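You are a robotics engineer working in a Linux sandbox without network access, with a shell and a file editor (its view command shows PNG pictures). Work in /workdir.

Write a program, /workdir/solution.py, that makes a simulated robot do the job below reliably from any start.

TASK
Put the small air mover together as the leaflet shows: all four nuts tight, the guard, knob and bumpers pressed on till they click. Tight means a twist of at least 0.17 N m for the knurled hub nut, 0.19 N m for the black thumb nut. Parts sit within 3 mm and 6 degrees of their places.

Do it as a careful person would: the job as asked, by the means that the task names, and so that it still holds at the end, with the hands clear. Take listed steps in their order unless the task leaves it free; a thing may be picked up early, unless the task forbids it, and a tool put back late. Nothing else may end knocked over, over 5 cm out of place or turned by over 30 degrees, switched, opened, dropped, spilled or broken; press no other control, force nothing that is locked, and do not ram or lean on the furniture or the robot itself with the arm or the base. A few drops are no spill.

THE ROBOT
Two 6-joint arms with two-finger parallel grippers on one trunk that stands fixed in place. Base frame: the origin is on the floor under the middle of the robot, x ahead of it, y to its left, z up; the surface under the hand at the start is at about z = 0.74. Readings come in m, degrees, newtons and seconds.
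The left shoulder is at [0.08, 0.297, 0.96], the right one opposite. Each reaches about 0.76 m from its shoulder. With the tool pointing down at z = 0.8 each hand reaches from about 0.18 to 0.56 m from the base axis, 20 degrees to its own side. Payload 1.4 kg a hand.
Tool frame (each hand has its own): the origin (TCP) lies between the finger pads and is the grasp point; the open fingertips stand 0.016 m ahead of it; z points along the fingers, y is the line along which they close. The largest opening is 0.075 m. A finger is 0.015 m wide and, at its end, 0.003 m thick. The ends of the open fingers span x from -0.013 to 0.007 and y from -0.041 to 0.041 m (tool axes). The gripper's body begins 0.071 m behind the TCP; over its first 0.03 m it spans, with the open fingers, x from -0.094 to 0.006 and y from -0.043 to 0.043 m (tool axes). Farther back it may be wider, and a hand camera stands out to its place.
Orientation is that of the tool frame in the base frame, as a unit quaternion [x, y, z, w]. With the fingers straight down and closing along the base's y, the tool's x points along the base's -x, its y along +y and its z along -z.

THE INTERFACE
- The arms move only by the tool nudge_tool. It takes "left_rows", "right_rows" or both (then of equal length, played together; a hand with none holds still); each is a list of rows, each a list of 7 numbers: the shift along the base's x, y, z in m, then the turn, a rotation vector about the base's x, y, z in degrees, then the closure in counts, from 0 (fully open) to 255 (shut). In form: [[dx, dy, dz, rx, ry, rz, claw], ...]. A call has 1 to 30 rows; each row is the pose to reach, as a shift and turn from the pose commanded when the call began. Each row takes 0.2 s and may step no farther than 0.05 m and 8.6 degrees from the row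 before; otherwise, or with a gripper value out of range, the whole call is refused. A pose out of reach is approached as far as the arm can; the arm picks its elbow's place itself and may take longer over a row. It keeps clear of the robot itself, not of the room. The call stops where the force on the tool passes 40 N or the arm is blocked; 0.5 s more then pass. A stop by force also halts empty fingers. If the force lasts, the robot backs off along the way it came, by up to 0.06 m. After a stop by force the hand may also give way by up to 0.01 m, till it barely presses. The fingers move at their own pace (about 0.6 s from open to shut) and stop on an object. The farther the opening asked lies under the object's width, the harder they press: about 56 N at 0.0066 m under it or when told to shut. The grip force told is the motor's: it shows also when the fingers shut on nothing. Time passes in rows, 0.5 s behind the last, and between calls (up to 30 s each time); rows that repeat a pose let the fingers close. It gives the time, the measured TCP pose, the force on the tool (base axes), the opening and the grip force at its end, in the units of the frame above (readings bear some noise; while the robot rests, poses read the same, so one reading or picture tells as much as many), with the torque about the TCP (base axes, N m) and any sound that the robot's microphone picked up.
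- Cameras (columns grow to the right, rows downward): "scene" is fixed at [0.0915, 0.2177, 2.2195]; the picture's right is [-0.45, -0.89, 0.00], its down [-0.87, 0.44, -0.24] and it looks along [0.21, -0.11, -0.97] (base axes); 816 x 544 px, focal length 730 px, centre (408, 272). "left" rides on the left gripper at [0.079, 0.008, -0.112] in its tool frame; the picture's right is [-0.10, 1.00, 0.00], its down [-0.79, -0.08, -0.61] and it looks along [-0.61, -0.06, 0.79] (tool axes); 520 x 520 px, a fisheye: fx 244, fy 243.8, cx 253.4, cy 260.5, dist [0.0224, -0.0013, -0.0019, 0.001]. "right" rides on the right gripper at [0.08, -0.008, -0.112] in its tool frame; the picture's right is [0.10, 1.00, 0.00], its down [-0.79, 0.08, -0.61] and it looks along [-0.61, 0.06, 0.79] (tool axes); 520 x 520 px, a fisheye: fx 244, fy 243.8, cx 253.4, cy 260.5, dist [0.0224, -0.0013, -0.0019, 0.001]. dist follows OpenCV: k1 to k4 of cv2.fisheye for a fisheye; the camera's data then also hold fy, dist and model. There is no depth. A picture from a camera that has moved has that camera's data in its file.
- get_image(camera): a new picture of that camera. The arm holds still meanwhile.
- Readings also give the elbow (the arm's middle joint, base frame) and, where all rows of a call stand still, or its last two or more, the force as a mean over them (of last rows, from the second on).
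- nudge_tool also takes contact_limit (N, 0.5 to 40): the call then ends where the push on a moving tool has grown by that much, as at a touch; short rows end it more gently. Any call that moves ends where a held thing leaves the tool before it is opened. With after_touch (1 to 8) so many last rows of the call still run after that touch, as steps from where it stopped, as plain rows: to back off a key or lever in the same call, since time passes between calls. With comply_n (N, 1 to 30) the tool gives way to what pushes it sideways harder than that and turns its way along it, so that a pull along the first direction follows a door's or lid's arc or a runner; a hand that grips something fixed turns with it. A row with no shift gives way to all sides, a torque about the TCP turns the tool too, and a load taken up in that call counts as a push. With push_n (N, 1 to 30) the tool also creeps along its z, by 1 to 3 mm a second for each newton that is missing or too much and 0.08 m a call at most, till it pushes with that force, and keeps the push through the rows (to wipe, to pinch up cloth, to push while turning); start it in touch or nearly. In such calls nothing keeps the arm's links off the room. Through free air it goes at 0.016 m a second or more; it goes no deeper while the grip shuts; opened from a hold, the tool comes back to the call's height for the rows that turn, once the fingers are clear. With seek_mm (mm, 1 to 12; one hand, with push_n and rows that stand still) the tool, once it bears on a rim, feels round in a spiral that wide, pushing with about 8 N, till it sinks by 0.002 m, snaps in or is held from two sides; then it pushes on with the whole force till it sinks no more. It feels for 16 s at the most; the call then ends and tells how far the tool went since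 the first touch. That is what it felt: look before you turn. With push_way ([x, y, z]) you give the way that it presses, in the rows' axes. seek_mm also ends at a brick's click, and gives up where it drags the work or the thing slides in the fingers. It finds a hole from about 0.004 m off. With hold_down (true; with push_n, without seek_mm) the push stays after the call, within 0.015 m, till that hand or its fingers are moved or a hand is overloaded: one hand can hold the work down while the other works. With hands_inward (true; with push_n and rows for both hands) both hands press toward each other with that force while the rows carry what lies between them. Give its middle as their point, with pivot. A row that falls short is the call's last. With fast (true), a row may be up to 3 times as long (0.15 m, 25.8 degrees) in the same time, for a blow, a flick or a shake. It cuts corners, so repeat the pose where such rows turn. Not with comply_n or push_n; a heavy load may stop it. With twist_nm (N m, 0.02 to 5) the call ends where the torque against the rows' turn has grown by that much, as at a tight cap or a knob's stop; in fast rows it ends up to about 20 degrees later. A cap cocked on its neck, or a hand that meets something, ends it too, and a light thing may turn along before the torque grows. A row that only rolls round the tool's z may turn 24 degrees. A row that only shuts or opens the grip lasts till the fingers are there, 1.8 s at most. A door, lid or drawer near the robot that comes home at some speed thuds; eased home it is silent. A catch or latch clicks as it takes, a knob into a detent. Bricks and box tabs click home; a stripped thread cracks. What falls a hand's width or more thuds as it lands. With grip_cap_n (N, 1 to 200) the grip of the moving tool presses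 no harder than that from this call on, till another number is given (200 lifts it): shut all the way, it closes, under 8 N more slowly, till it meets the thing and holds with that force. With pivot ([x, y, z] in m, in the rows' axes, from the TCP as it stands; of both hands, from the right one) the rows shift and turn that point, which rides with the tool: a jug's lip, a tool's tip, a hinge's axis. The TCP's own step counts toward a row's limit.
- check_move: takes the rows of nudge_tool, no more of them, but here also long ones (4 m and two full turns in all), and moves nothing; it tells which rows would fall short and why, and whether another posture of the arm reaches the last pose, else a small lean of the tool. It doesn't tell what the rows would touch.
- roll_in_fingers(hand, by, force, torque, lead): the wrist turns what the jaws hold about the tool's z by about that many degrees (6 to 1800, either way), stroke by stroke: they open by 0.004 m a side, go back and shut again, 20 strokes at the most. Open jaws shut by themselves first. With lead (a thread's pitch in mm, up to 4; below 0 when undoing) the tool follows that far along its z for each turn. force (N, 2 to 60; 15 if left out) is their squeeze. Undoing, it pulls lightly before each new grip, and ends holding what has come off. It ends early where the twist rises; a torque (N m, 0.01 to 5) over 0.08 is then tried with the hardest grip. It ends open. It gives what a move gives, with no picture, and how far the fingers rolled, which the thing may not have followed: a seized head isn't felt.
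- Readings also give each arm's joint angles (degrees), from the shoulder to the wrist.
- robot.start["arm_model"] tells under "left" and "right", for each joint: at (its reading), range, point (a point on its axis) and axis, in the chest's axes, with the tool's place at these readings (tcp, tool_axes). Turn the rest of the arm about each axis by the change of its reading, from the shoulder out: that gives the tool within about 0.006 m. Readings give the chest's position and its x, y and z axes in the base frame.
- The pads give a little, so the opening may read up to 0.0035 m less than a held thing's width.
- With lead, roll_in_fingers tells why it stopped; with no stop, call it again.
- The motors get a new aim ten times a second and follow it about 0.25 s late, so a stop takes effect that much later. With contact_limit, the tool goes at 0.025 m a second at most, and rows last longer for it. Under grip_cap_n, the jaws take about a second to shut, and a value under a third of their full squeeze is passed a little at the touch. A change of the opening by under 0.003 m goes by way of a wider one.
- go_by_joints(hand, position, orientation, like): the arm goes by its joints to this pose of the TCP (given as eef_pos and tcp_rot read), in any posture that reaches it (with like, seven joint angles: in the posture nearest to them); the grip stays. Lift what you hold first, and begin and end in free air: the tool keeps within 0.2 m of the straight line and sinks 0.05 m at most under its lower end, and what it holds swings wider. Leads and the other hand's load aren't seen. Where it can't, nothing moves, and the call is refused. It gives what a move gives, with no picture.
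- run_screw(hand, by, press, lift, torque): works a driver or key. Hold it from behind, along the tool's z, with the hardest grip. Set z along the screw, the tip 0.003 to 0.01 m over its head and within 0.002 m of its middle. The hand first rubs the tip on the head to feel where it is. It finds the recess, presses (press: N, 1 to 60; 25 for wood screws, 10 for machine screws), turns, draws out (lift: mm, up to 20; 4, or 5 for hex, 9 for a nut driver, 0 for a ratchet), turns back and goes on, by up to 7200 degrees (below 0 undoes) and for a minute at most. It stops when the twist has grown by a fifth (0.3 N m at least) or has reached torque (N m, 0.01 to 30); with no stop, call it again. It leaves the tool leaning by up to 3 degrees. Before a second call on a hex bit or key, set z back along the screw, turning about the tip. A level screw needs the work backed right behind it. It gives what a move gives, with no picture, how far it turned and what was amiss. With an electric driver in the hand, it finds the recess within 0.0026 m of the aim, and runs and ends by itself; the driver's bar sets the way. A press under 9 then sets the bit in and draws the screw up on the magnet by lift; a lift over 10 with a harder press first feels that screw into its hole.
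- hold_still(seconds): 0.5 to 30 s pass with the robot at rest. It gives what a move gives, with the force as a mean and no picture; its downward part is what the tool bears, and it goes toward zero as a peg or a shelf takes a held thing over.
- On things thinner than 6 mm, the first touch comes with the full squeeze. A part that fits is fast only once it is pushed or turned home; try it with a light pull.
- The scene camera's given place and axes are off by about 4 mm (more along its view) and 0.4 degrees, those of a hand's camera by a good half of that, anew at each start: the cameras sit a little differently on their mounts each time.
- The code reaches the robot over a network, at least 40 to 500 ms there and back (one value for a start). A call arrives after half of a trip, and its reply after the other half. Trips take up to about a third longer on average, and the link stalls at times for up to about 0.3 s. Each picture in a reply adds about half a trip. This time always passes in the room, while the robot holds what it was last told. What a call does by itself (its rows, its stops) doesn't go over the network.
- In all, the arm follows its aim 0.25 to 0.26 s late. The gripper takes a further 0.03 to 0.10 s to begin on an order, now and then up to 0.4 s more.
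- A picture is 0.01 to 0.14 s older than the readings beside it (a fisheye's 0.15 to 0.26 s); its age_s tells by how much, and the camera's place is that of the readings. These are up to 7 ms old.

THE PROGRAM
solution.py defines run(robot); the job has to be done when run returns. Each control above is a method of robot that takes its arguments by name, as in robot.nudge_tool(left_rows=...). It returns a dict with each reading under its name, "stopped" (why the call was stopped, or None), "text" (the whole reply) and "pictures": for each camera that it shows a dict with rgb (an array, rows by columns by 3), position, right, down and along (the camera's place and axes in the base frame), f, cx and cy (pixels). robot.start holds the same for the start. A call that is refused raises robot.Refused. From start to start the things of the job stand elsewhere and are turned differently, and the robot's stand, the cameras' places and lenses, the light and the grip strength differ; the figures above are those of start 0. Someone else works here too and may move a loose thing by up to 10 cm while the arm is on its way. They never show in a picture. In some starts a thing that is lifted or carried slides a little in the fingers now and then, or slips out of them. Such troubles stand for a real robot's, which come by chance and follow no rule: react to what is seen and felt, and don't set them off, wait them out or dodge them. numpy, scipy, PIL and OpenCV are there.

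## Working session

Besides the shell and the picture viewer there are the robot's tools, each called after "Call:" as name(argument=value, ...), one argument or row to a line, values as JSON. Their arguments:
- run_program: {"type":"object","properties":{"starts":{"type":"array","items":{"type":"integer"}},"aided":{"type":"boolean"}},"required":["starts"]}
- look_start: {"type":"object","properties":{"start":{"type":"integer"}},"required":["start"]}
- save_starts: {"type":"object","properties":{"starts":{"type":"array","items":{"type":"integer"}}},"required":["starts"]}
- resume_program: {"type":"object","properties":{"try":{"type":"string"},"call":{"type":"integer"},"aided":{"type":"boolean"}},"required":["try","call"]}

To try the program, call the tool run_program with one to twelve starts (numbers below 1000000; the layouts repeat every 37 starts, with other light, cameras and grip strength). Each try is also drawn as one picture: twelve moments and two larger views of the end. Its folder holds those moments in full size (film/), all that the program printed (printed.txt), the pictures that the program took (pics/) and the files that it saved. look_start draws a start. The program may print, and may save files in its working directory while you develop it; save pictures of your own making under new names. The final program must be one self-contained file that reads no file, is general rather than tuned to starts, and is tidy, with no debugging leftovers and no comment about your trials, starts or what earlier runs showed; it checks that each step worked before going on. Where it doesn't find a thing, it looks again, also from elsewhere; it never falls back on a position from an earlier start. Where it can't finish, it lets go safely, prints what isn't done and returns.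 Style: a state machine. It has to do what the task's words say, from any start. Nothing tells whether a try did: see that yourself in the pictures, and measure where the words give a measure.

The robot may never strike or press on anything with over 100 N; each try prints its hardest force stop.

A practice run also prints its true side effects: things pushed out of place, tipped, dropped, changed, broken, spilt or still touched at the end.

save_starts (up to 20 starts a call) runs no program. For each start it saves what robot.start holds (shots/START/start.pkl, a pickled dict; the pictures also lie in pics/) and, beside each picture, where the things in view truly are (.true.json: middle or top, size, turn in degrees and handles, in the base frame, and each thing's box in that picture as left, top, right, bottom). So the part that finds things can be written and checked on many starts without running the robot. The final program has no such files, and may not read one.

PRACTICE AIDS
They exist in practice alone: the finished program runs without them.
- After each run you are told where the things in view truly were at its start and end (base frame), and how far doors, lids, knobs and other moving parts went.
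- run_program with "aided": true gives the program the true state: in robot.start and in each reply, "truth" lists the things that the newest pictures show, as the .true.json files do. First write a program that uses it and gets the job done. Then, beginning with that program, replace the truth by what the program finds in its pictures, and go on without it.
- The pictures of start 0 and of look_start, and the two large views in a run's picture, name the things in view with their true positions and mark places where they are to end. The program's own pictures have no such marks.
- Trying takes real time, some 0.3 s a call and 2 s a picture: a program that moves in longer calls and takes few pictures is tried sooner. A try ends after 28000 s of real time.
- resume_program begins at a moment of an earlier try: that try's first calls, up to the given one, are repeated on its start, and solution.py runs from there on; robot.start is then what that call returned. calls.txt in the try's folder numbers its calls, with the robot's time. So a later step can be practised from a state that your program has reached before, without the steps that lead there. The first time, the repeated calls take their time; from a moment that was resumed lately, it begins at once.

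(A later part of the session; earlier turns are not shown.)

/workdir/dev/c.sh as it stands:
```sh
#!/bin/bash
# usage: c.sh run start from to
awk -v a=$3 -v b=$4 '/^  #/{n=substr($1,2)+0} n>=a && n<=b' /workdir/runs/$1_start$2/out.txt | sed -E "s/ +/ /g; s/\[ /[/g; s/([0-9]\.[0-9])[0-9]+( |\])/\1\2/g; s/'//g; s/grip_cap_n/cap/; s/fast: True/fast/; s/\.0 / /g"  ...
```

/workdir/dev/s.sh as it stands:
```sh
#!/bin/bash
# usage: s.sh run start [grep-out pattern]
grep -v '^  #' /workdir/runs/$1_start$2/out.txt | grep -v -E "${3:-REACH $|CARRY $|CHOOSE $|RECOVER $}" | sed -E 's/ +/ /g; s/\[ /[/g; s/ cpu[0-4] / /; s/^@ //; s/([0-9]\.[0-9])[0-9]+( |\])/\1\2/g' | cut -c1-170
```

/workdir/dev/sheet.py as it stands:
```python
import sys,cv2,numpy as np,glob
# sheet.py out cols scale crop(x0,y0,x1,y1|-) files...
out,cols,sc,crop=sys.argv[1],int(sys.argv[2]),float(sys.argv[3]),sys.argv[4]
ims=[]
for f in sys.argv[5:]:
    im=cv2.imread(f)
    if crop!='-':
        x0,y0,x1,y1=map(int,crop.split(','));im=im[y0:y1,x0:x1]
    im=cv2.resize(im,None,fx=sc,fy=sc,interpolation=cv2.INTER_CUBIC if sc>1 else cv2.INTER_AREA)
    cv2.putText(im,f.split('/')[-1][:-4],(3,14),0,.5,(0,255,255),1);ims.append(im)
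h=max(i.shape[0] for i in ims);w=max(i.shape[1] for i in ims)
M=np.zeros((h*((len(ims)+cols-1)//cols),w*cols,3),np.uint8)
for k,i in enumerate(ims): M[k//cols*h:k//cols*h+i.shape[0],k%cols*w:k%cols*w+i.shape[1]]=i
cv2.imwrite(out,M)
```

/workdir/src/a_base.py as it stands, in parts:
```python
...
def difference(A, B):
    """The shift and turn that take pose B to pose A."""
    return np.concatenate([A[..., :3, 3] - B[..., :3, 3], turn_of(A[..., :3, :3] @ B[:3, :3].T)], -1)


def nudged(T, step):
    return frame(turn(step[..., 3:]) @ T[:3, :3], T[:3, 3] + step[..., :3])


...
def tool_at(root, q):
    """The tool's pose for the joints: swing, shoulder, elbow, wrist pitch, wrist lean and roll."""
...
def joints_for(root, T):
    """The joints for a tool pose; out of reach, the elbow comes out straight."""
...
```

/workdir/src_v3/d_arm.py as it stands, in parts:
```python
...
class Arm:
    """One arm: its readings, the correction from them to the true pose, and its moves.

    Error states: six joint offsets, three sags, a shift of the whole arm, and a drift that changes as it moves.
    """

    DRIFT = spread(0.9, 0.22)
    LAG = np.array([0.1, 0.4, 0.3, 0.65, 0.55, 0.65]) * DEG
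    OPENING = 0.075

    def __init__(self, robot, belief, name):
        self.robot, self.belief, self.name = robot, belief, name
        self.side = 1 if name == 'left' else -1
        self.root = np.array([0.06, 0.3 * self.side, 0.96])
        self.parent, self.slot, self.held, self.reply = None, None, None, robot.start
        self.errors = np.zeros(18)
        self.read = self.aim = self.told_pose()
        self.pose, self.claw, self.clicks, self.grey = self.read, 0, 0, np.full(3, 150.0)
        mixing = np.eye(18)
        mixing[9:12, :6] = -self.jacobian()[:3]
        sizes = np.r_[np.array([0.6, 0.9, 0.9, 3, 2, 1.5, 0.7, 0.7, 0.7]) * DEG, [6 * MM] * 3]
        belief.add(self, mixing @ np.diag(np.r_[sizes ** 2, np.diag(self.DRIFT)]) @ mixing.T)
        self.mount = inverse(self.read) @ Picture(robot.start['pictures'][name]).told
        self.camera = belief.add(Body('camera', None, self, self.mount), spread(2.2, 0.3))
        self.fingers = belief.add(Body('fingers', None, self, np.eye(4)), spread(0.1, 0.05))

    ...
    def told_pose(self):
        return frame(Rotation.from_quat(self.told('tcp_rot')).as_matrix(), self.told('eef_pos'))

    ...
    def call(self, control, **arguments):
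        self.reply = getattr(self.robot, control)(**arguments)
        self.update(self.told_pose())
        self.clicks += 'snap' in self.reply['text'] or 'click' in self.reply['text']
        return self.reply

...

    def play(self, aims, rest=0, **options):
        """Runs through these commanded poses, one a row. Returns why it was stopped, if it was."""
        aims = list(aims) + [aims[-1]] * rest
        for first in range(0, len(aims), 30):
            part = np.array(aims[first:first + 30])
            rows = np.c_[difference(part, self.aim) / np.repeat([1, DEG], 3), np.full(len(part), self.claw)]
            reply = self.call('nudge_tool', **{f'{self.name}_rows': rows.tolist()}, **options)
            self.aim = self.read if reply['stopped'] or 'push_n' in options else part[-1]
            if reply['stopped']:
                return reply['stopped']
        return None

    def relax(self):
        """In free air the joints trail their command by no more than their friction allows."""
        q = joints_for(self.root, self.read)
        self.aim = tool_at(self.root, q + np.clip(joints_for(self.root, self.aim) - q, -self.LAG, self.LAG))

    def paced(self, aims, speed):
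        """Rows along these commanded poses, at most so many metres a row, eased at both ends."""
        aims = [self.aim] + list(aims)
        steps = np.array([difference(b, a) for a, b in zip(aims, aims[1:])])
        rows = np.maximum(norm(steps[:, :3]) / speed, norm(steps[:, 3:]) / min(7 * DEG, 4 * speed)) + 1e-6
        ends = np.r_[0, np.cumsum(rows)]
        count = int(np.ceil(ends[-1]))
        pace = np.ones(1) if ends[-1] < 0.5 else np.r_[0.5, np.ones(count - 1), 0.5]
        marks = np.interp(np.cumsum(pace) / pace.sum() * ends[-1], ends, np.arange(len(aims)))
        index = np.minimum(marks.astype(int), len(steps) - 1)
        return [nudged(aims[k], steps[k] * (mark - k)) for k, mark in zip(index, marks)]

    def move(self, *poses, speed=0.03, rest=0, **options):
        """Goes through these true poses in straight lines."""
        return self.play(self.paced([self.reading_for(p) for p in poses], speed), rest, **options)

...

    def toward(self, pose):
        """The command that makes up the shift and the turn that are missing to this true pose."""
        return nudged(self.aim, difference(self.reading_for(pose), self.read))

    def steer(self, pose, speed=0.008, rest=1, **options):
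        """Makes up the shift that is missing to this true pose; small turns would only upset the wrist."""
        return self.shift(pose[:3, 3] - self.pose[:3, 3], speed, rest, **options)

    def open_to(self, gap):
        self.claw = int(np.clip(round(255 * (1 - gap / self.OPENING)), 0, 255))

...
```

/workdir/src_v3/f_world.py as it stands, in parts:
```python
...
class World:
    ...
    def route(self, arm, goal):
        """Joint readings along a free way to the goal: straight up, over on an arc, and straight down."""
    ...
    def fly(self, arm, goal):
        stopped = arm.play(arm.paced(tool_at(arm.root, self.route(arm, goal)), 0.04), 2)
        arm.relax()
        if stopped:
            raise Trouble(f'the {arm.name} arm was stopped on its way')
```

```bash
cd /workdir; cp -r src src_v4; python - <<'EOF'
import re
p='src/d_arm.py';s=open(p).read()
a=s.index("    def play(self");b=s.index("    def paced(self")
s=s[:a]+'''    def play(self, aims, rest=0, **options):
        """Runs through these readings, one a row. Returns why it was stopped, if it was.

        Each joint is commanded ahead by as much as its friction holds it back.
        """
        aims = list(aims) + [aims[-1]] * rest
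        for first in range(0, len(aims), 30):
            part = aims[first:first + 30]
            q, leads = joints_for(self.root, np.array([self.aim] + part)), [self.lead]
            for step in np.diff(q, axis=0):
                leads.append(np.clip(leads[-1] + 4 * step, -self.LAG, self.LAG))
            commands = tool_at(self.root, q + leads)
            rows = np.c_[difference(commands[1:], commands[0]) / np.repeat([1, DEG], 3), np.full(len(part), self.claw)]
            stopped = self.call('nudge_tool', **{f'{self.name}_rows': rows.tolist()}, **options)['stopped']
            if stopped:
                self.aim, self.lead = self.read, np.zeros(6)
                return stopped
            self.aim, self.lead = part[-1], leads[-1]
        return None

    def rebase(self, share=1.0):
        """In free air: takes the reading for what the command stands for, so that the next move makes up the rest."""
        self.aim = nudged(self.aim, share * difference(self.read, self.aim))

    def ease(self):
        """In touch: takes the push off the hand."""
        self.play(self.paced([self.read], 0.01))

'''+s[b:]
a=s.index("    def toward(self");b=s.index("    def open_to(self")
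s=s[:a]+'''    def steer(self, *poses, speed=0.008):
        """A move from free air that is to end exactly."""
        self.rebase()
        return self.move(*poses, speed=speed, rest=1)

'''+s[b:]
s=s.replace("LAG = np.array([0.1, 0.4, 0.3, 0.65, 0.55, 0.65]) * DEG","LAG = np.array([0.0, 0.25, 0.08, 0.48, 0.42, 0.5]) * DEG")
s=s.replace("        self.read = self.aim = self.told_pose()\n","        self.read = self.aim = self.told_pose()\n        self.lead = np.zeros(6)\n")
s=s.replace("min(7 * DEG, 4 * speed)","min(6.5 * DEG, 4 * speed)")
s=s.replace('"""Rows along these commanded poses, at most','"""Rows along these readings, at most')
open(p,'w').write(s)
p='src/f_world.py';s=open(p).read()
s=s.replace("self.route(arm, goal)), 0.04), 2)\n        arm.relax()\n","self.route(arm, goal)), 0.038), 2)\n        arm.rebase(0.5)\n")
open(p,'w').write(s)
EOF
cd dev; ./s.sh 015 5 | grep -n -i -E "upper|SEARCH" | cut -c1-220 | head -30; echo;  ./s.sh 015 7 | grep -n -i -E "upper|SEARCH" | cut -c1-220| head -30; echo;  ./s.sh 015 14 | grep -n -i -E "upper|SEARCH|bumper" | cut -c1-220| head -50
```

```text
3:37-37 t89+0 upper ARRANGE 
4:37-37 t89+0 upper CHOOSE upper l20 cost 0.3 from [0.4 0.3] to seat dyaw -0
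5:39-45 t95+8 upper GRASP gap 40.7
6:46-50 t107+5 upper ALIGN miss [2.7 0.5 21.4] skew [0.2 0.5] m0.00/0
7:50-58 t112+21 cpu9 upper SEARCH 
8:59-72 t139+18 cpu8 upper ALIGN miss [2.2 0.3 22.7] skew [1.1 0.2] m0.00/0
9:upper, insert: the part does not enter its seat
10:72-75 t157+11 upper INSERT BAD miss [2.4 0.7 17.0] skew [1.8 0.9] m0.00/0
11:77-84 t173+11 cpu6 upper ALIGN miss [-0.7 1.5 21.2] skew [0.4 -0.3] m0.00/0
12:upper, insert: the part does not go down on its seat
13:84-89 t184+8 upper INSERT BAD miss [0.5 0.6 8.7] skew [5. -0.7] m0.73/375
14:91-98 t199+10 cpu6 upper ALIGN miss [-0.1 1.6 20.8 ] skew [1.3 -0.4] m0.69/346
15:98-103 t209+10 cpu5 upper INSERT miss [1.0 0.4 -0.3] skew [0.2 -0.4] m0.62/351
16:103-107 t219+7 upper RELEASE miss [0.9 0.3 0. ] skew [0.1 -0.4] m0.00/0 TRUE [0.3 1. 44. ] yaw 0 tilt 0
17:107-109 t226+5 nut SEARCH 
20:117-147 t252+82 cpu37 nut SEARCH 

3:25-25 t64+0 cpu7 upper ARRANGE lower r20 cost 0.7 from [0.5 -0.0] to [0.4 -0.0] dyaw 15
4:28-32 t80+6 upper GRASP gap 4.9
5:32-38 t87+9 upper DRAG off [8.7 4.8] 2 seen True m0.73
6:38-38 t96+0 upper ARRANGE 
7:38-38 t96+0 upper CHOOSE upper l20 cost 0.3 from [0.5 0.3] to seat dyaw -3
8:41-46 t106+6 upper GRASP gap 40.9
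9:47-60 t117+17 cpu6 upper ALIGN miss [-3.8 1.0 18.1] skew [0.2 0.0] m0.79/412
10:60-65 t134+23 upper INSERT miss [0.1 -0.4 -0.0] skew [0.2 -0.3] m0.74/370
11:upper, release: the part sits askew
12:65-69 t157+5 upper RELEASE BAD miss [-0.3 -1.9 9.8 ] skew [6.0 0.4] m0.53/435 TRUE [-1.2 0.7 32. ] yaw 0 tilt 9
13:73-73 t167+0 upper CHOOSE upper l20 cost 0.3 from [0.4 -0.0] to seat dyaw -0
14:upper, grasp: the part is not between the fingers
15:75-78 t173+4 upper GRASP BAD gap 60.6
16:upper, search: the lower is not to be found
17:82-184 t184+262 cpu102 upper SEARCH BAD 
18:Not done: upper, nut, bumper, guard, nut, bumper, nut, bumper
19:184-185 t446+3 upper FINISH 

3:22-22 t69+0 upper ARRANGE lower r20 cost 0.8 from [0.4 -0.0] to [0.4 -0.0] dyaw 45
4:24-29 t79+9 upper GRASP gap 4.5
5:29-35 t88+12 upper DRAG off [5.4 2.7] -1 seen True m0.74
6:35-35 t100+0 upper ARRANGE 
7:35-35 t100+0 upper CHOOSE upper l38 cost 6.2 from [0.7 0.2] to [0.5 0.2] dyaw -77
8:38-44 t113+10 upper GRASP gap 40.8
9:45-47 t127+4 upper ALIGN miss [1.2 -0.7 13.8] skew [0.7 -1.3] m0.69/283
10:47-48 t131+2 upper INSERT miss [-1.0 0.2 -0.3] skew [0.8 -0.6] m0.69/283
11:48-52 t133+5 upper RELEASE miss [-0.9 -0.0 -0.0] skew [0.0 -0.4] m0.74/410 TRUE [-168.8 319.0 0. ] yaw 166 tilt 0
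12:52-52 t138+0 upper CHOOSE upper l20 cost 1.0 from [0.5 0.2] to seat dyaw -166
13:54-59 t144+8 upper GRASP gap 41.1
14:60-64 t159+6 upper ALIGN miss [-1.1 1.2 16.9] skew [0.2 -0.3] m0.74/460
15:64-67 t165+5 upper INSERT miss [-0.0 -0.3 0.2] skew [0.0 -0.4] m0.66/432
16:67-71 t170+8 upper RELEASE miss [-0.0 -0.3 0. ] skew [0.0 -0.4] m0.00/0 TRUE [0.7 -0.1 44. ] yaw 0 tilt 0
17:71-74 t177+13 nut SEARCH 
23:89-91 t227+8 cpu5 nut SEARCH 
30:170-170 t423+0 bumper CHOOSE bumper l52 cost 11.9 from [0.6 -0.0] to [0.3 0.1] dyaw -0
31:173-179 t438+11 bumper GRASP gap 18.5
32:180-182 t453+4 bumper ALIGN miss [2.0 5.4 9.3] skew [0.7 0. ] m0.66/13
33:182-183 t457+2 bumper INSERT miss [0.3 -1.6 -0.2] skew [0.6 0. ] m0.66/13
34:183-187 t459+5 bumper RELEASE miss [1.8 -1.6 0.0] skew [0.0 0. ] m0.76/37 TRUE [-320.5 179.0 0. ] yaw -71 tilt 0
35:187-187 t464+0 bumper CHOOSE bumper l38 cost 8.1 from [0.6 0.0] to seat dyaw -46
36:189-195 t468+10 bumper GRASP gap 18.7
37:196-200 t481+5 bumper ALIGN miss [-0.0 -0.4 13.9] skew [0.9 0. ] m0.63/18
38:bumper, insert: the part does not click home
39:200-209 t486+14 bumper INSERT BAD miss [1.3 1.8 -4.7] skew [1.9 0. ] m0.63/18
40:211-213 t505+3 bumper ALIGN miss [-2.6 2.6 4.2] skew [1.1 0. ] m0.69/18
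41:213-214 t508+2 bumper INSERT miss [0.7 -2.6 3.8] skew [0.3 0. ] m0.69/18
42:214-218 t510+5 bumper RELEASE miss [2.0 -3.4 -0.0] skew [0. 0.] m0.82/29 TRUE [-320.5 179.0 0. ] yaw -71 tilt 0
43:218-218 t514+0 bumper CHOOSE bumper l30 cost 5.9 from [0.5 0.0] to seat dyaw -47
44:220-225 t518+8 bumper GRASP gap 18.6
45:226-233 t529+9 bumper ALIGN miss [1.5 -0.8 14.5] skew [0.9 0. ] m0.75/23
46:233-236 t538+8 bumper INSERT miss [-0.5 0.2 2.1] skew [1.4 0. ] m0.70/14
47:236-240 t545+6 bumper RELEASE miss [-0.0 0.1 0. ] skew [0.1 0. ] m0.78/24 TRUE [-320.5 179.0 0. ] yaw -71 tilt 0
59:Not done: nut (not tight), bumper, nut, bumper
```

```bash
cd /workdir/dev; ./c.sh 015 5 44 51 200; ./c.sh 015 5 103 109 200; ./c.sh 015 7 59 69 220; ls ../runs/015_start5/ov | sed -n 10,40p | tr '\n' ' '
```

```text
 #44 t102 l 1r [0. 0. 0.] 0d c136 {cap: 200} -> [506.5 375.2 788.3] F[4.3 0.1 6. ] Mz0 g40.7/52 
 #45 t103 l 4r [0. 0. 25.] 0d c136 -> [504.5 374.5 807.1] F[0. -0.7 -5.7] Mz-0 g40.7/52 
@ 39-45 t95+8 cpu1 upper GRASP gap 40.7
 #46 t107 l 14r [-59.9 -308.1 89.7] 1d c136 -> [441.8 69.2 900.5] F[0. -0.6 -0.6] Mz-0 g40.7/51 
@ 45-46 t103+4 cpu0 upper CARRY 
 #47 look l fin0.84/31 low0.65/262 upp*0.73/450
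 #48 t111 l 6r [5.8 -2.7 -39.1] 2d c136 -> [446.8 67.3 864. ] F[-0.1 0.4 1.6] Mz-0 g40.5/51 
 #49 t112 l 5r [-0.2 -0.7 -10.6] 0d c136 -> [448.1 65.6 854.7] F[1.2 1.1 4.3] Mz-0 g41.0/50 
 #50 look l fin0.77/33 imp0.38/46 mot0.40/36
@ 46-50 t107+5 cpu4 upper ALIGN miss [2.7 0.5 21.4] skew [0.2 0.5] m0.00/0
@ 50-50 t112+0 cpu0 upper CARRY 
 #51 t117 l 9r [-15.5 19.7 48.9] 20d c136 -> [430.7 85.1 896.1] F[5.4 -3.6 -1.9] Mz-0 g40.1/47 
 #103 look l fin0.85/29 upp*0.62/351
@ 98-103 t209+10 cpu5 upper INSERT miss [1 0.4 -0.3] skew [0.2 -0.4] m0.62/351
 #104 t222 l 1r [0. 0. 0.] 0d c136 -> [443.1 67.1 835.8] F[-6. 2.1 7.8] Mz-0 g39.3/30 
 #105 t224 l 1r [0. 0. 0.] 0d c77 {cap: 200} -> [442.8 66.8 837.1] F[-0.6 0.4 0.5] Mz-0 g52.0/0 
 #106 t226 l 7r [0. 0. 47.7] 0d c77 -> [443.9 66.8 878.6] F[0. -0.7 -2.2] Mz0 g52.0/0 
 #107 look l fin0.82/38
@ 103-107 t219+7 cpu2 upper RELEASE miss [0.9 0.3 0. ] skew [0.1 -0.4] m0.00/0 TRUE [0.3 1. 44. ] yaw 0 tilt 0
@ 107-107 t226+0 cpu0 nut CHOOSE 
 #108 t230 l 8r [-6.3 16.3 21.7] 34d c77 -> [439. 82.9 902.8] F[0.1 -0.1 0.8] Mz-0 g52.0/0 
 #109 look l fin0.84/37 low0.57/284 upp0.80/438
@ 107-109 t226+5 cpu4 nut SEARCH 
@ 109-109 t230+0 cpu0 nut CHOOSE nut l30 cost 3.3 from [0.4 0.1] to seat dyaw -90
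 #59 t134 l 5r [-3.4 1.7 -9.1] 0d c136 -> [424.4 51.1 857.6] F[4.9 -4.8 -3.4] Mz0 g40.6/55 
 #60 look l fin0.85/31 low0.69/283 upp*0.79/412
@ 47-60 t117+17 cpu6 upper ALIGN miss [-3.8 1 18.1] skew [0.2 0.0] m0.79/412
 #61 t136 l 4r [3.8 -1 -9.1] 0d c136 -> [428.4 49.1 853.5] F[-0.8 -0.6 0.7] Mz-0 g40.6/55 
 #62 t155 l 2r [0. 0. 0.] 0d c136 {push_n: 8, seek_mm: 4, push_way: [0, 0, -1]} -> [426.2 46.4 836.2] F[3.6 1. 10.4] Mz0.1 g40.6/53 the left tool went since the first touch: [0.0002, -0.0003, -0.0]
 #63 look l fin0.85/32 low0.50/212 upp*0.69/398
 #64 t157 l 2r [0. 0. -2.9] 0d c136 -> [426. 46.2 835.8] F[0.7 4.8 11.5] Mz0 g40.6/54 
 #65 look l fin0.86/31 low0.56/174 upp*0.74/370
@ 60-65 t134+23 cpu2 upper INSERT miss [0.1 -0.4 -0.0] skew [0.2 -0.3] m0.74/370
 #66 t158 l 1r [0. 0. 0.] 0d c136 -> [426. 46.2 835.8] F[0.5 5.5 10.7] Mz0 g40.6/53 
 #67 t159 l 1r [0. 0. 0.] 0d c73 {cap: 200} -> [426.7 40.9 833.6] F[-0.1 2.3 4.1] Mz0 g53.8/1 
 #68 t161 l 7r [0. 0. 47.7] 0d c73 -> [427. 39.2 874.5] F[1.8 1.8 -3.4] Mz-0 g53.8/1 
 #69 look l fin0.85/36 low0.68/266 upp0.53/435
upper, release: the part sits askew
@ 65-69 t157+5 cpu2 upper RELEASE BAD miss [-0.3 -1.9 9.8 ] skew [6 0.4] m0.53/435 TRUE [-1.2 0.7 32. ] yaw 0 tilt 9
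023.jpg 025.jpg 027.jpg 029.jpg 031.jpg 033.jpg 035.jpg 037.jpg 039.jpg 042.jpg 047.jpg 050.jpg 052.jpg 054.jpg 056.jpg 058.jpg 060.jpg 063.jpg 066.jpg 069.jpg 072.jpg 075.jpg 078.jpg 081.jpg 084.jpg 087.jpg 089.jpg 092.jpg 095.jpg 098.jpg 101.jpg 
```

```bash
cd /workdir/dev; python sheet.py ../v/a.png 3 0.5 - ../runs/015_start5/ov/047.jpg ../runs/015_start5/ov/050.jpg ../runs/015_start5/ov/107.jpg ../runs/015_start7/ov/060.jpg ../runs/015_start7/ov/063.jpg ../runs/015_start7/ov/069.jpg
```

```text
(no output)
```

View /workdir/v/a.png

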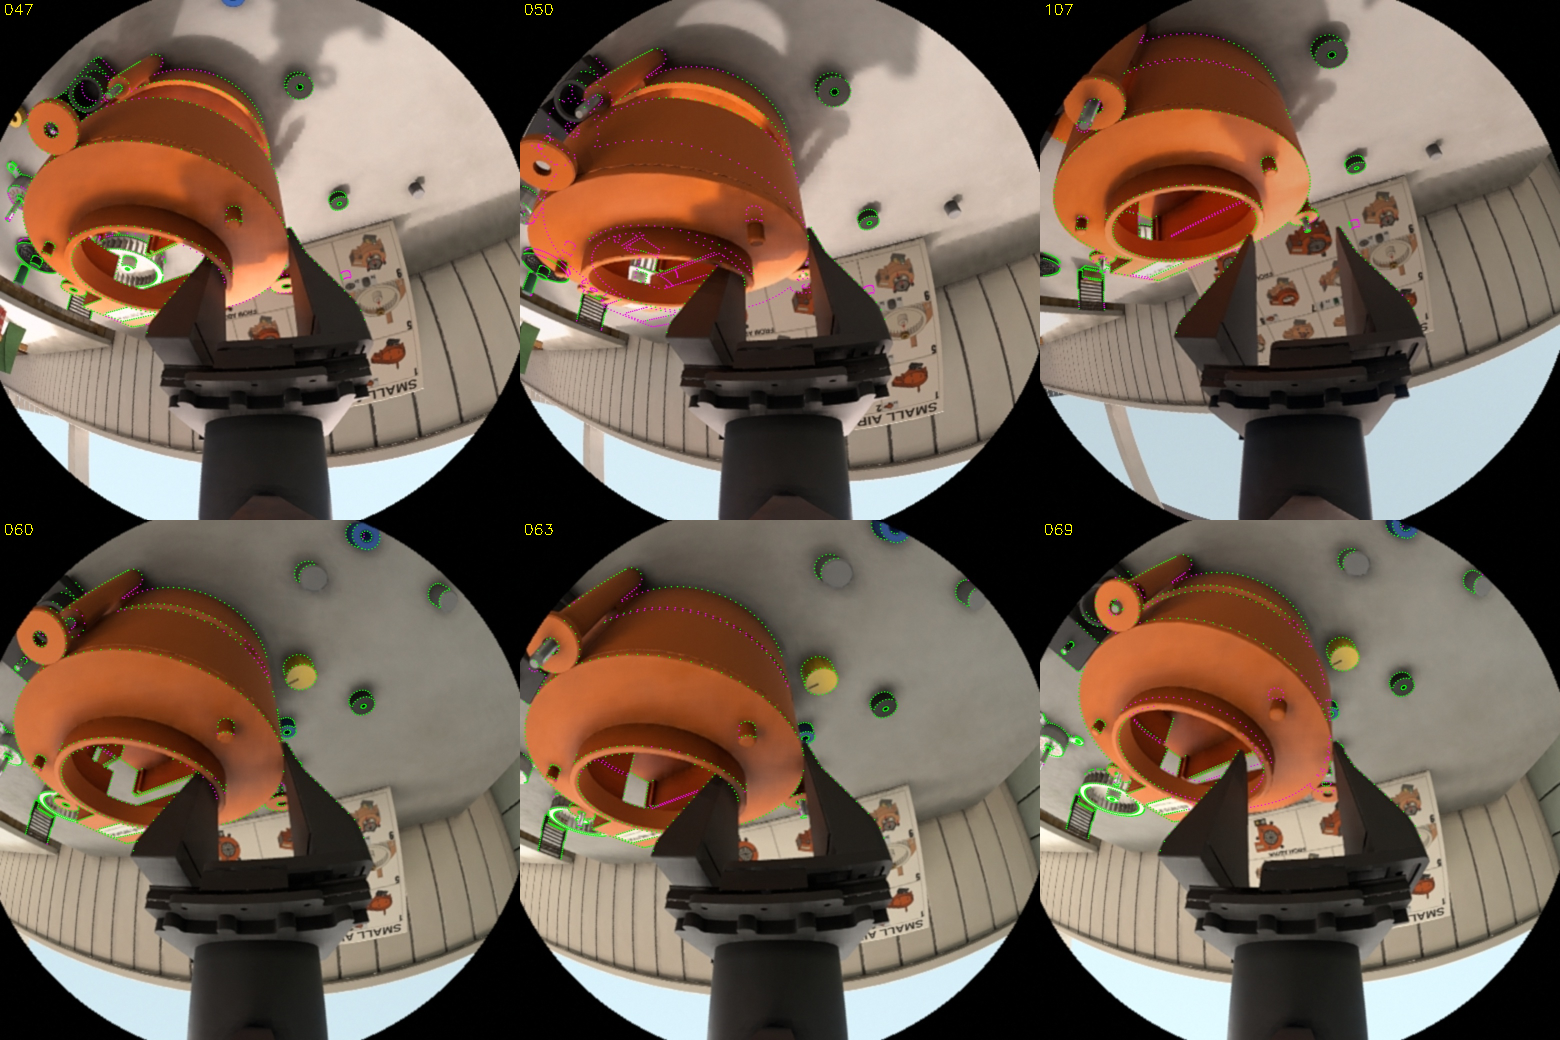

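```bash
cd /workdir/dev; ./c.sh 015 14 199 214 170; for s in $(ls ../runs | grep 015_start | sed 's/.*start//'); do ./s.sh 015 $s | grep -E "(guard|bumper|knob) (ALIGN|INSERT)" | sed "s/^/s$s /" | cut -c1-130; done
```

```text
 #199 t486 l 4r [2.2 -0.7 -3.5] 0d c214 -> [471.8 -34.8 864.3] F[-1.1 0.1 1.1] Mz-0 g18.7/60 
 #200 look l fin0.83/37 low0.47/135 upp0.66/342 nut0.64/49 bum*0.63/18
@ 196-200 t481+5 cpu2 bumper ALIGN miss [-0 -0.4 13.9] skew [0.9 0. ] m0.63/18
 #201 t489 l 5r [0 0.4 -12.6] 0d c214 -> [472. -34.3 853.6] F[-1.3 -0.5 1.5] Mz0 g18.7/59 
 #202 t490 l 3r [0. 0. -3.] 0d c214 -> [472.3 -33.8 851.6] F[-2.6 1.8 2.6] Mz0 g18.7/60 
 #203 t492 l 3r [0. 0. -3.] 0d c214 -> [472.4 -33.8 850.5] F[-1.8 0. 7.6] Mz0 g18.7/60 
 #204 t493 l 3r [0. 0. -3.] 0d c214 -> [472.6 -33.6 849.5] F[-3.6 0.3 12. ] Mz0 g18.7/60 
 #205 t494 l 3r [0. 0. -3.] 0d c214 -> [472.5 -33.2 849. ] F[-5.4 -0.8 16.5] Mz0 g18.8/61 
 #206 t496 l 3r [0. 0. -3.] 0d c214 -> [472.3 -33.3 848.6] F[-5.7 1. 18.7] Mz0 g18.7/60 
 #207 t497 l 3r [0. 0. -3.] 0d c214 -> [472.2 -33.6 847.7] F[-10. 5. 20.7] Mz-0 g18.7/60 
 #208 t499 l 3r [0. 0. -3.] 0d c214 -> [472.3 -33.4 847.1] F[-9.6 1.9 25.3] Mz0 g18.7/60 
 #209 t500 l 3r [0. 0. -3.] 0d c214 -> [472.5 -32.8 845.2] F[-12.5 4.9 27. ] Mz0 g18.7/59 
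bumper, insert: the part does not click home
@ 200-209 t486+14 cpu0 bumper INSERT BAD miss [1.3 1.8 -4.7] skew [1.9 0. ] m0.63/18
 #210 t502 l 5r [0. 0. 23.3] 0d c214 -> [472.8 -34.2 852.4] F[-4.1 4. 0. ] Mz0 g18.7/60 
@ 209-210 t500+2 cpu0 bumper RECOVER 
@ 210-210 t502+0 cpu0 bumper CARRY 
 #211 t505 l 10r [82.5 72 -84.8] 28d c214 -> [557.2 40.5 768.3] F[-1.6 1.4 2.4] Mz0 g18.7/60 
@ 210-211 t502+3 cpu0 bumper CARRY 
 #212 look l fin0.85/38 low0.53/82 upp0.67/61 bum*0.69/18
 #213 t508 l 4r [-0.7 -6.7 -2.6] 5d c214 -> [554. 36.5 759. ] F[6.1 -4.1 -3.2] Mz0 g18.7/60 
@ 211-213 t505+3 cpu1 bumper ALIGN miss [-2.6 2.6 4.2] skew [1.1 0. ] m0.69/18
 #214 t510 l 4r [2.6 -2.6 -6.2] 0d c214 -> [557.3 31.3 758.5] F[-5.4 3.3 2.4] Mz-0 g18.7/60 
@ 213-214 t508+2 cpu0 bumper INSERT miss [0.7 -2.6 3.8] skew [0.3 0. ] m0.69/18
s0 163-167 t345+4 bumper ALIGN miss [1.5 -0.3 13.3] skew [0.5 0. ] m0.72/19
s0 167-170 t349+19 bumper INSERT BAD miss [2.1 -1.2 10.8] skew [5.2 0. ] m0.69/15
s0 172-174 t374+2 bumper ALIGN miss [-2.4 -0.3 9.9] skew [0.6 0. ] m0.64/23
s0 174-175 t377+2 bumper INSERT miss [2.3 0.7 2.5] skew [0.2 0. ] m0.64/23
s0 187-194 t395+8 bumper ALIGN miss [-0.0 0.9 12.4] skew [1.2 0. ] m0.80/18
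s0 194-197 t403+19 bumper INSERT BAD miss [1.6 -1.6 11.2] skew [4.7 0. ] m0.80/17
s0 199-201 t427+2 bumper ALIGN miss [1.2 -0.2 11.2 ] skew [0.4 0. ] m0.63/21
s0 201-202 t430+2 bumper INSERT miss [0.0 -0.6 1.0] skew [0.4 0. ] m0.63/21
s0 214-221 t448+8 bumper ALIGN miss [-0.4 0.4 13.6 ] skew [0.0 0. ] m0.72/23
s0 221-224 t456+19 bumper INSERT BAD miss [0.2 -0.6 12.7] skew [4.4 0. ] m0.74/23
s0 266-279 t545+15 cpu5 guard ALIGN miss [-4.0 -3.5 6.5] skew [0.0 0. ] m0.57/132
s0 279-285 t561+8 guard INSERT miss [-0.1 -1.0 -4.5] skew [0.4 0. ] m0.57/132
s1 143-156 t300+17 cpu6 bumper ALIGN miss [-3.7 -2.8 11.2] skew [0.3 0. ] m0.47/19
s1 156-158 t317+4 bumper INSERT miss [-1.0 0.6 1.7] skew [0.3 0. ] m0.47/19
s1 171-175 t342+4 guard ALIGN miss [0.4 0.6 9.3] skew [0.5 0. ] m0.53/113
s1 175-176 t347+2 guard INSERT miss [-0.2 0.1 -0.5] skew [0.5 0. ] m0.53/113
s14 180-182 t453+4 bumper ALIGN miss [2.0 5.4 9.3] skew [0.7 0. ] m0.66/13
s14 182-183 t457+2 bumper INSERT miss [0.3 -1.6 -0.2] skew [0.6 0. ] m0.66/13
s14 196-200 t481+5 bumper ALIGN miss [-0.0 -0.4 13.9] skew [0.9 0. ] m0.63/18
s14 200-209 t486+14 bumper INSERT BAD miss [1.3 1.8 -4.7] skew [1.9 0. ] m0.63/18
s14 211-213 t505+3 bumper ALIGN miss [-2.6 2.6 4.2] skew [1.1 0. ] m0.69/18
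s14 213-214 t508+2 bumper INSERT miss [0.7 -2.6 3.8] skew [0.3 0. ] m0.69/18
s14 226-233 t529+9 bumper ALIGN miss [1.5 -0.8 14.5] skew [0.9 0. ] m0.75/23
s14 233-236 t538+8 bumper INSERT miss [-0.5 0.2 2.1] skew [1.4 0. ] m0.70/14
s14 250-254 t573+6 guard ALIGN miss [1.7 -0.4 10.7] skew [0.3 0. ] m0.59/117
s14 254-255 t579+4 guard INSERT miss [-0.2 0.7 -0.4] skew [0.2 0. ] m0.59/117
s4 160-164 t392+5 bumper ALIGN miss [1.0 -0.0 11.8] skew [0.2 0. ] m0.79/19
s4 164-165 t398+3 bumper INSERT miss [-0.3 -0.4 1.5] skew [0.3 0. ] m0.79/19
s4 178-182 t426+5 guard ALIGN miss [0.6 -0.0 9.3] skew [1.3 0. ] m0.63/114
s4 182-184 t431+5 guard INSERT miss [-0.6 0.7 -1.4] skew [1.2 0. ] m0.63/114
s5 271-278 t601+8 bumper ALIGN miss [0.8 -0.9 16.0] skew [0.5 0. ] m0.72/20
s5 278-286 t609+12 bumper INSERT miss [-0.5 -1.0 -0.9 ] skew [1.1 0. ] m0.76/14
s8 272-276 t527+5 knob ALIGN miss [-0.6 -0.8 12. ] skew [0.8 -0.1] m0.73/35
s8 276-281 t532+8 knob INSERT miss [-1.3 0.8 -2.5] skew [1.3 -0.2] m0.73/35
s9 278-280 t516+2 knob ALIGN miss [-0.3 -1.2 12.2] skew [0.2 -0.1] m0.69/26
s9 280-281 t519+2 knob INSERT miss [4.1 0.0 0.1] skew [0.8 0.2] m0.69/26
s9 295-299 t543+4 knob ALIGN miss [0.5 -0.9 11.7] skew [1.4 -0. ] m0.78/34
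s9 299-304 t547+7 knob INSERT miss [-1.0 0.2 -2.3] skew [1.5 -0.1] m0.78/34
```

```bash
cd /workdir; grep -h -o "STOP [^|]*" runs/01[45]_start*/out.txt | sed 's/[0-9.]\+/N/g' | cut -c1-150 | sort | uniq -c | sort -rn | head; cd dev; for s in 0 1 4 5 8 14; do ./s.sh 015 $s | grep -E "SCREW|screw" | sed "s/^/s$s /" | cut -c1-150; done | head -40
```

```text
     17 STOP stopped in row N (right hand): the torque grew by the amount asked; the commanded pose is now the measured one stopped in row N (right hand): the
     10 STOP stopped in row N (left hand): it sank and bears again, or is held from two sides; the commanded pose is now the measured one the left tool went s
      6 STOP stopped in row N (right hand): the held thing left the tool; the commanded pose is now the measured one stopped in row N (right hand): the held t
      4 STOP stopped in row N (right hand): it sank and bears again, or is held from two sides; the commanded pose is now the measured one the right tool went
      1 STOP stopped in row N (left hand): the force on the tool passed its limit at N N (the readings are from after the stop); the commanded pose is now the
s0 90-154 t181+140 cpu6 nut SCREW turned 2184 z -5.9 m0.6 TRUE [101.5 -9.3 92. ] yaw -32 tilt 0
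s0 nut, screw: the jaws did not shut on the nut
s0 309-317 t608+19 nut SCREW BAD turned 128 z -0.4 m0.8 TRUE [-65.5 76.7 98. ] yaw -127 tilt 0
s1 73-134 t143+140 cpu6 nut SCREW turned 2280 z -6.8 m0.6 TRUE [101.7 -9.6 92. ] yaw 74 tilt 0
s1 nut, screw: the jaws did not shut on the nut
s1 211-219 t399+18 nut SCREW BAD turned 129 z -0.4 m0.8 TRUE [-65.5 77.7 98. ] yaw 36 tilt 0
s1 223-388 t422+341 cpu12 nut SCREW turned 3906 z -7.0 m0.7 TRUE [-65.5 77.7 92. ] yaw 67 tilt 0
s4 nut, screw: the jaws did not shut on the nut
s4 82-117 t191+102 nut SCREW BAD turned 1385 z -3.8 m0.7 TRUE [101.2 -8.9 94. ] yaw 129 tilt 0
s4 121-123 t299+4 nut SCREW turned 1385 z -3.9 m0.6 TRUE [102.0 -9.5 94. ] yaw 125 tilt 0
s4 123-152 t303+71 nut SCREW turned 2376 z -6.7 m0.6 TRUE [102.2 -9.9 92. ] yaw -66 tilt 0
s4 nut, screw: the jaws did not shut on the nut
s4 217-225 t495+21 nut SCREW BAD turned 118 z -0.3 m0.8 TRUE [-65.3 78.1 98. ] yaw 80 tilt 0
s4 nut, screw: the jaws did not shut on the nut
s4 229-306 t521+176 nut SCREW BAD turned 2123 z -5.9 m0.8 TRUE [-64.3 78.2 94. ] yaw -137 tilt 0
s5 nut, screw: the jaws did not shut on the nut
s5 167-198 t386+84 cpu5 nut SCREW BAD turned 1189 z -3.2 m0.6 TRUE [101.5 -9.3 95. ] yaw 134 tilt 0
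s5 202-204 t473+4 nut SCREW turned 1189 z -3.1 m0.6 TRUE [101.5 -9.3 95. ] yaw 135 tilt 0
s5 nut, screw: the jaws did not shut on the nut
s5 204-225 t477+44 nut SCREW BAD turned 1862 z -5.2 m0.6 TRUE [101.2 -8.9 93. ] yaw 174 tilt 0
s5 229-263 t525+60 nut SCREW turned 2368 z -5.8 m0.6 TRUE [101.6 -9.7 92. ] yaw -178 tilt 0
s8 hub nut, screw: the jaws did not shut on the nut
s8 167-205 t318+78 hub nut SCREW BAD turned 1108 z -3.2 m0.6 TRUE [-0.5 -0.3 76. ] yaw -45 tilt 0
s8 209-264 t400+110 cpu5 hub nut SCREW turned 2530 z -7.0 m0.7 TRUE [-0.5 -0.3 72. ] yaw -170 tilt 0
s14 110-170 t277+146 cpu6 nut SCREW turned 2188 z -6.1 m0.6 TRUE [101.4 -8.7 92. ] yaw -112 tilt 0
```

```bash
cd /workdir/dev; ./c.sh 015 0 309 317 170; ./c.sh 015 0 146 154 170;  ./c.sh 015 1 240 252 170
```

```text
 #309 look l fin0.84/38 low0.71/63 upp0.79/274 gua0.73/116 nut0.84/49 nut0.75/49 mot0.57/42
@ 305-309 t602+5 cpu1 nut RELEASE miss [-0.5 0.5 0. ] skew [0 0. ] m0.84/49 TRUE [-65.5 77.7 98. ] yaw 0 tilt 0
@ 309-309 t608+0 cpu0 nut CHOOSE 
 #310 t612 l 14r [-1.5 -4.1 1.0] 71d c122 -> [550.1 109.4 886. ] F[-6.8 4.1 -0.5] Mz-0 g39.3/0 
 #311 look l fin0.86/38 upp0.82/123 gua0.69/74 nut0.84/48
 #312 t614 l 5r [1.7 -0.5 -24.0] 0d c122 -> [548.4 111.5 857.8] F[8.2 -5.3 0.2] Mz-0 g39.3/0 
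 #313 t616 l 1r [0. 0. 0.] 0d c255 {cap: 15} -> [549.4 111.4 858.1] F[5.2 -2.6 -0.3] Mz-0 g25.5/16 
 #314 t619 l 11r [2 7.4 -1.1] 130d c255 {twist_nm: 0.15, fast: np.True_} -> [552.1 123.6 858.1] F[-8.4 1.2 -0.5] Mz0 g25.4/15 
 #315 t621 l 1r [0. 0. 0.] 0d c122 -> [551.7 123.8 857.5] F[0. 0.5 -0.2] Mz0 g39.3/0 
 #316 t623 l 11r [-3.6 -10.4 2.2] 129d c122 {fast} -> [559.5 105.3 869.4] F[-6. 4.8 0.6] Mz-0 g39.2/0 
 #317 t626 l 1r [0. 0. 0.] 0d c255 {cap: 15} -> [551.2 110.8 868. ] F[6.4 -3. 8.6] Mz-0 g0.0/1 
nut, screw: the jaws did not shut on the nut
@ 309-317 t608+19 cpu1 nut SCREW BAD turned 128 z -0.4 m0.8 TRUE [-65.5 76.7 98. ] yaw -127 tilt 0
 #146 t311 r 1r [0. 0. 0.] 0d c255 {cap: 15} -> [466.5 -49.1 858.7] F[-0.6 -0.7 -0.4] Mz-0 g23.6/9 
 #147 t313 r 11r [-2.8 0.3 -0.0] 180d c255 {twist_nm: 0.15, fast: np.True_} -> [465.2 -50.6 858.5] F[-8.1 -5.3 -0.2] Mz-0 g23.8/11 STOP stopped in row 4 (right hand): the
 #148 t314 r 1r [0. 0. 0.] 0d c122 -> [466.4 -50.3 859.1] F[-2.6 -2.5 -0.6] Mz-0 g38.8/0 
 #149 t315 r 4r [0.3 3.4 -0.4] 45d c122 {fast} -> [466.4 -47.4 859.2] F[-6.4 -4.7 -0.3] Mz-0 g38.8/0 
 #150 t316 r 1r [0. 0. 0.] 0d c255 {cap: 200} -> [466.4 -47.9 858.9] F[-4.6 -3.5 2.2] Mz-0 g23.2/56 
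 #151 t318 r 26r [-2.4 -2.3 -1.4 ] 70d c255 {twist_nm: 0.27, fast: False} -> [466.5 -48.4 859.4] F[4.8 2.6 3.6] Mz-0.2 g23.2/56 STOP stopped in row 5 (right hand): the to
 #152 t319 r 1r [0. 0. 0.] 0d c122 -> [467.3 -48.2 859.4] F[-3. -2.2 -0.7] Mz-0 g38.8/0 
 #153 t321 r 6r [0. 0. 30.] 0d c122 -> [466.9 -48. 886.4] F[-2.6 -0.4 -2.3] Mz-0 g38.8/0 
 #154 look r fin0.67/35 low0.58/243 upp0.75/424 nut0.65/46
@ 90-154 t181+140 cpu6 nut SCREW turned 2184 z -5.9 m0.6 TRUE [101.5 -9.3 92. ] yaw -32 tilt 0
@ 154-154 t321+0 cpu0 bumper CHOOSE bumper l38 cost 8.3 from [0.4 0.1] to seat dyaw -91
 #240 look r fin0.78/38 low0.67/54 upp0.68/115 gua0.51/97 nut0.73/49 bum0.85/40
 #241 t463 r 1r [0. 0. 0.] 0d c255 {cap: 15} -> [489.6 6.2 864.8] F[3.3 2.1 5.3] Mz-0 g25.3/9 
 #242 t466 r 11r [-5.6 6.2 -4.4] 130d c255 {twist_nm: 0.15, fast: np.True_} -> [485.2 16. 861.3] F[-6.7 -5.3 -0.2] Mz0 g23.6/15 
 #243 t468 r 1r [0. 0. 0.] 0d c122 -> [485. 16.2 861.6] F[2.7 3.1 0.6] Mz0 g39.2/0 
 #244 t470 r 11r [5.8 -7.6 3.9] 130d c122 {fast} -> [491.6 4.2 863.9] F[-9.4 -3.4 -1.1] Mz-0 g39.2/0 
 #245 t472 r 1r [0. 0. 0.] 0d c255 {cap: 15} -> [490.1 4.4 863.7] F[-8.6 -3.8 0.6] Mz-0.1 g24.3/13 
 #246 t475 r 11r [-6.5 7.6 -4.3] 130d c255 {twist_nm: 0.15, fast: np.True_} -> [480. 18.6 860.6] F[-8.1 -4. 2.2] Mz0 g23.6/10 
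 #247 t476 r 1r [0. 0. 0.] 0d c122 -> [481.5 12.8 858.8] F[2.4 2.1 1.1] Mz0 g38.7/0 
 #248 t479 r 11r [7.8 -9.2 4.2] 130d c122 {fast} -> [491.7 3.1 863.5] F[-8.3 -2.5 -1.6] Mz-0 g38.7/0 
 #249 t481 r 1r [0. 0. 0.] 0d c255 {cap: 15} -> [490.5 2.3 863.5] F[-8.8 -4.7 0.5] Mz-0 g23.8/14 
 #250 t485 r 11r [-6.5 7.6 -4.3] 130d c255 {twist_nm: 0.15, fast: np.True_} -> [479.5 18.6 860.7] F[-7.8 -4.9 3.1] Mz0 g23.5/12 
 #251 t486 r 1r [0. 0. 0.] 0d c122 -> [482.4 11.3 858.7] F[2.5 2.6 1.2] Mz0 g39.4/0 
 #252 t489 r 11r [8.1 -9.6 4.4 ] 130d c122 {fast} -> [494.5 1.8 864.6] F[-8.4 -3. -0.5] Mz-0 g39.4/0 
```

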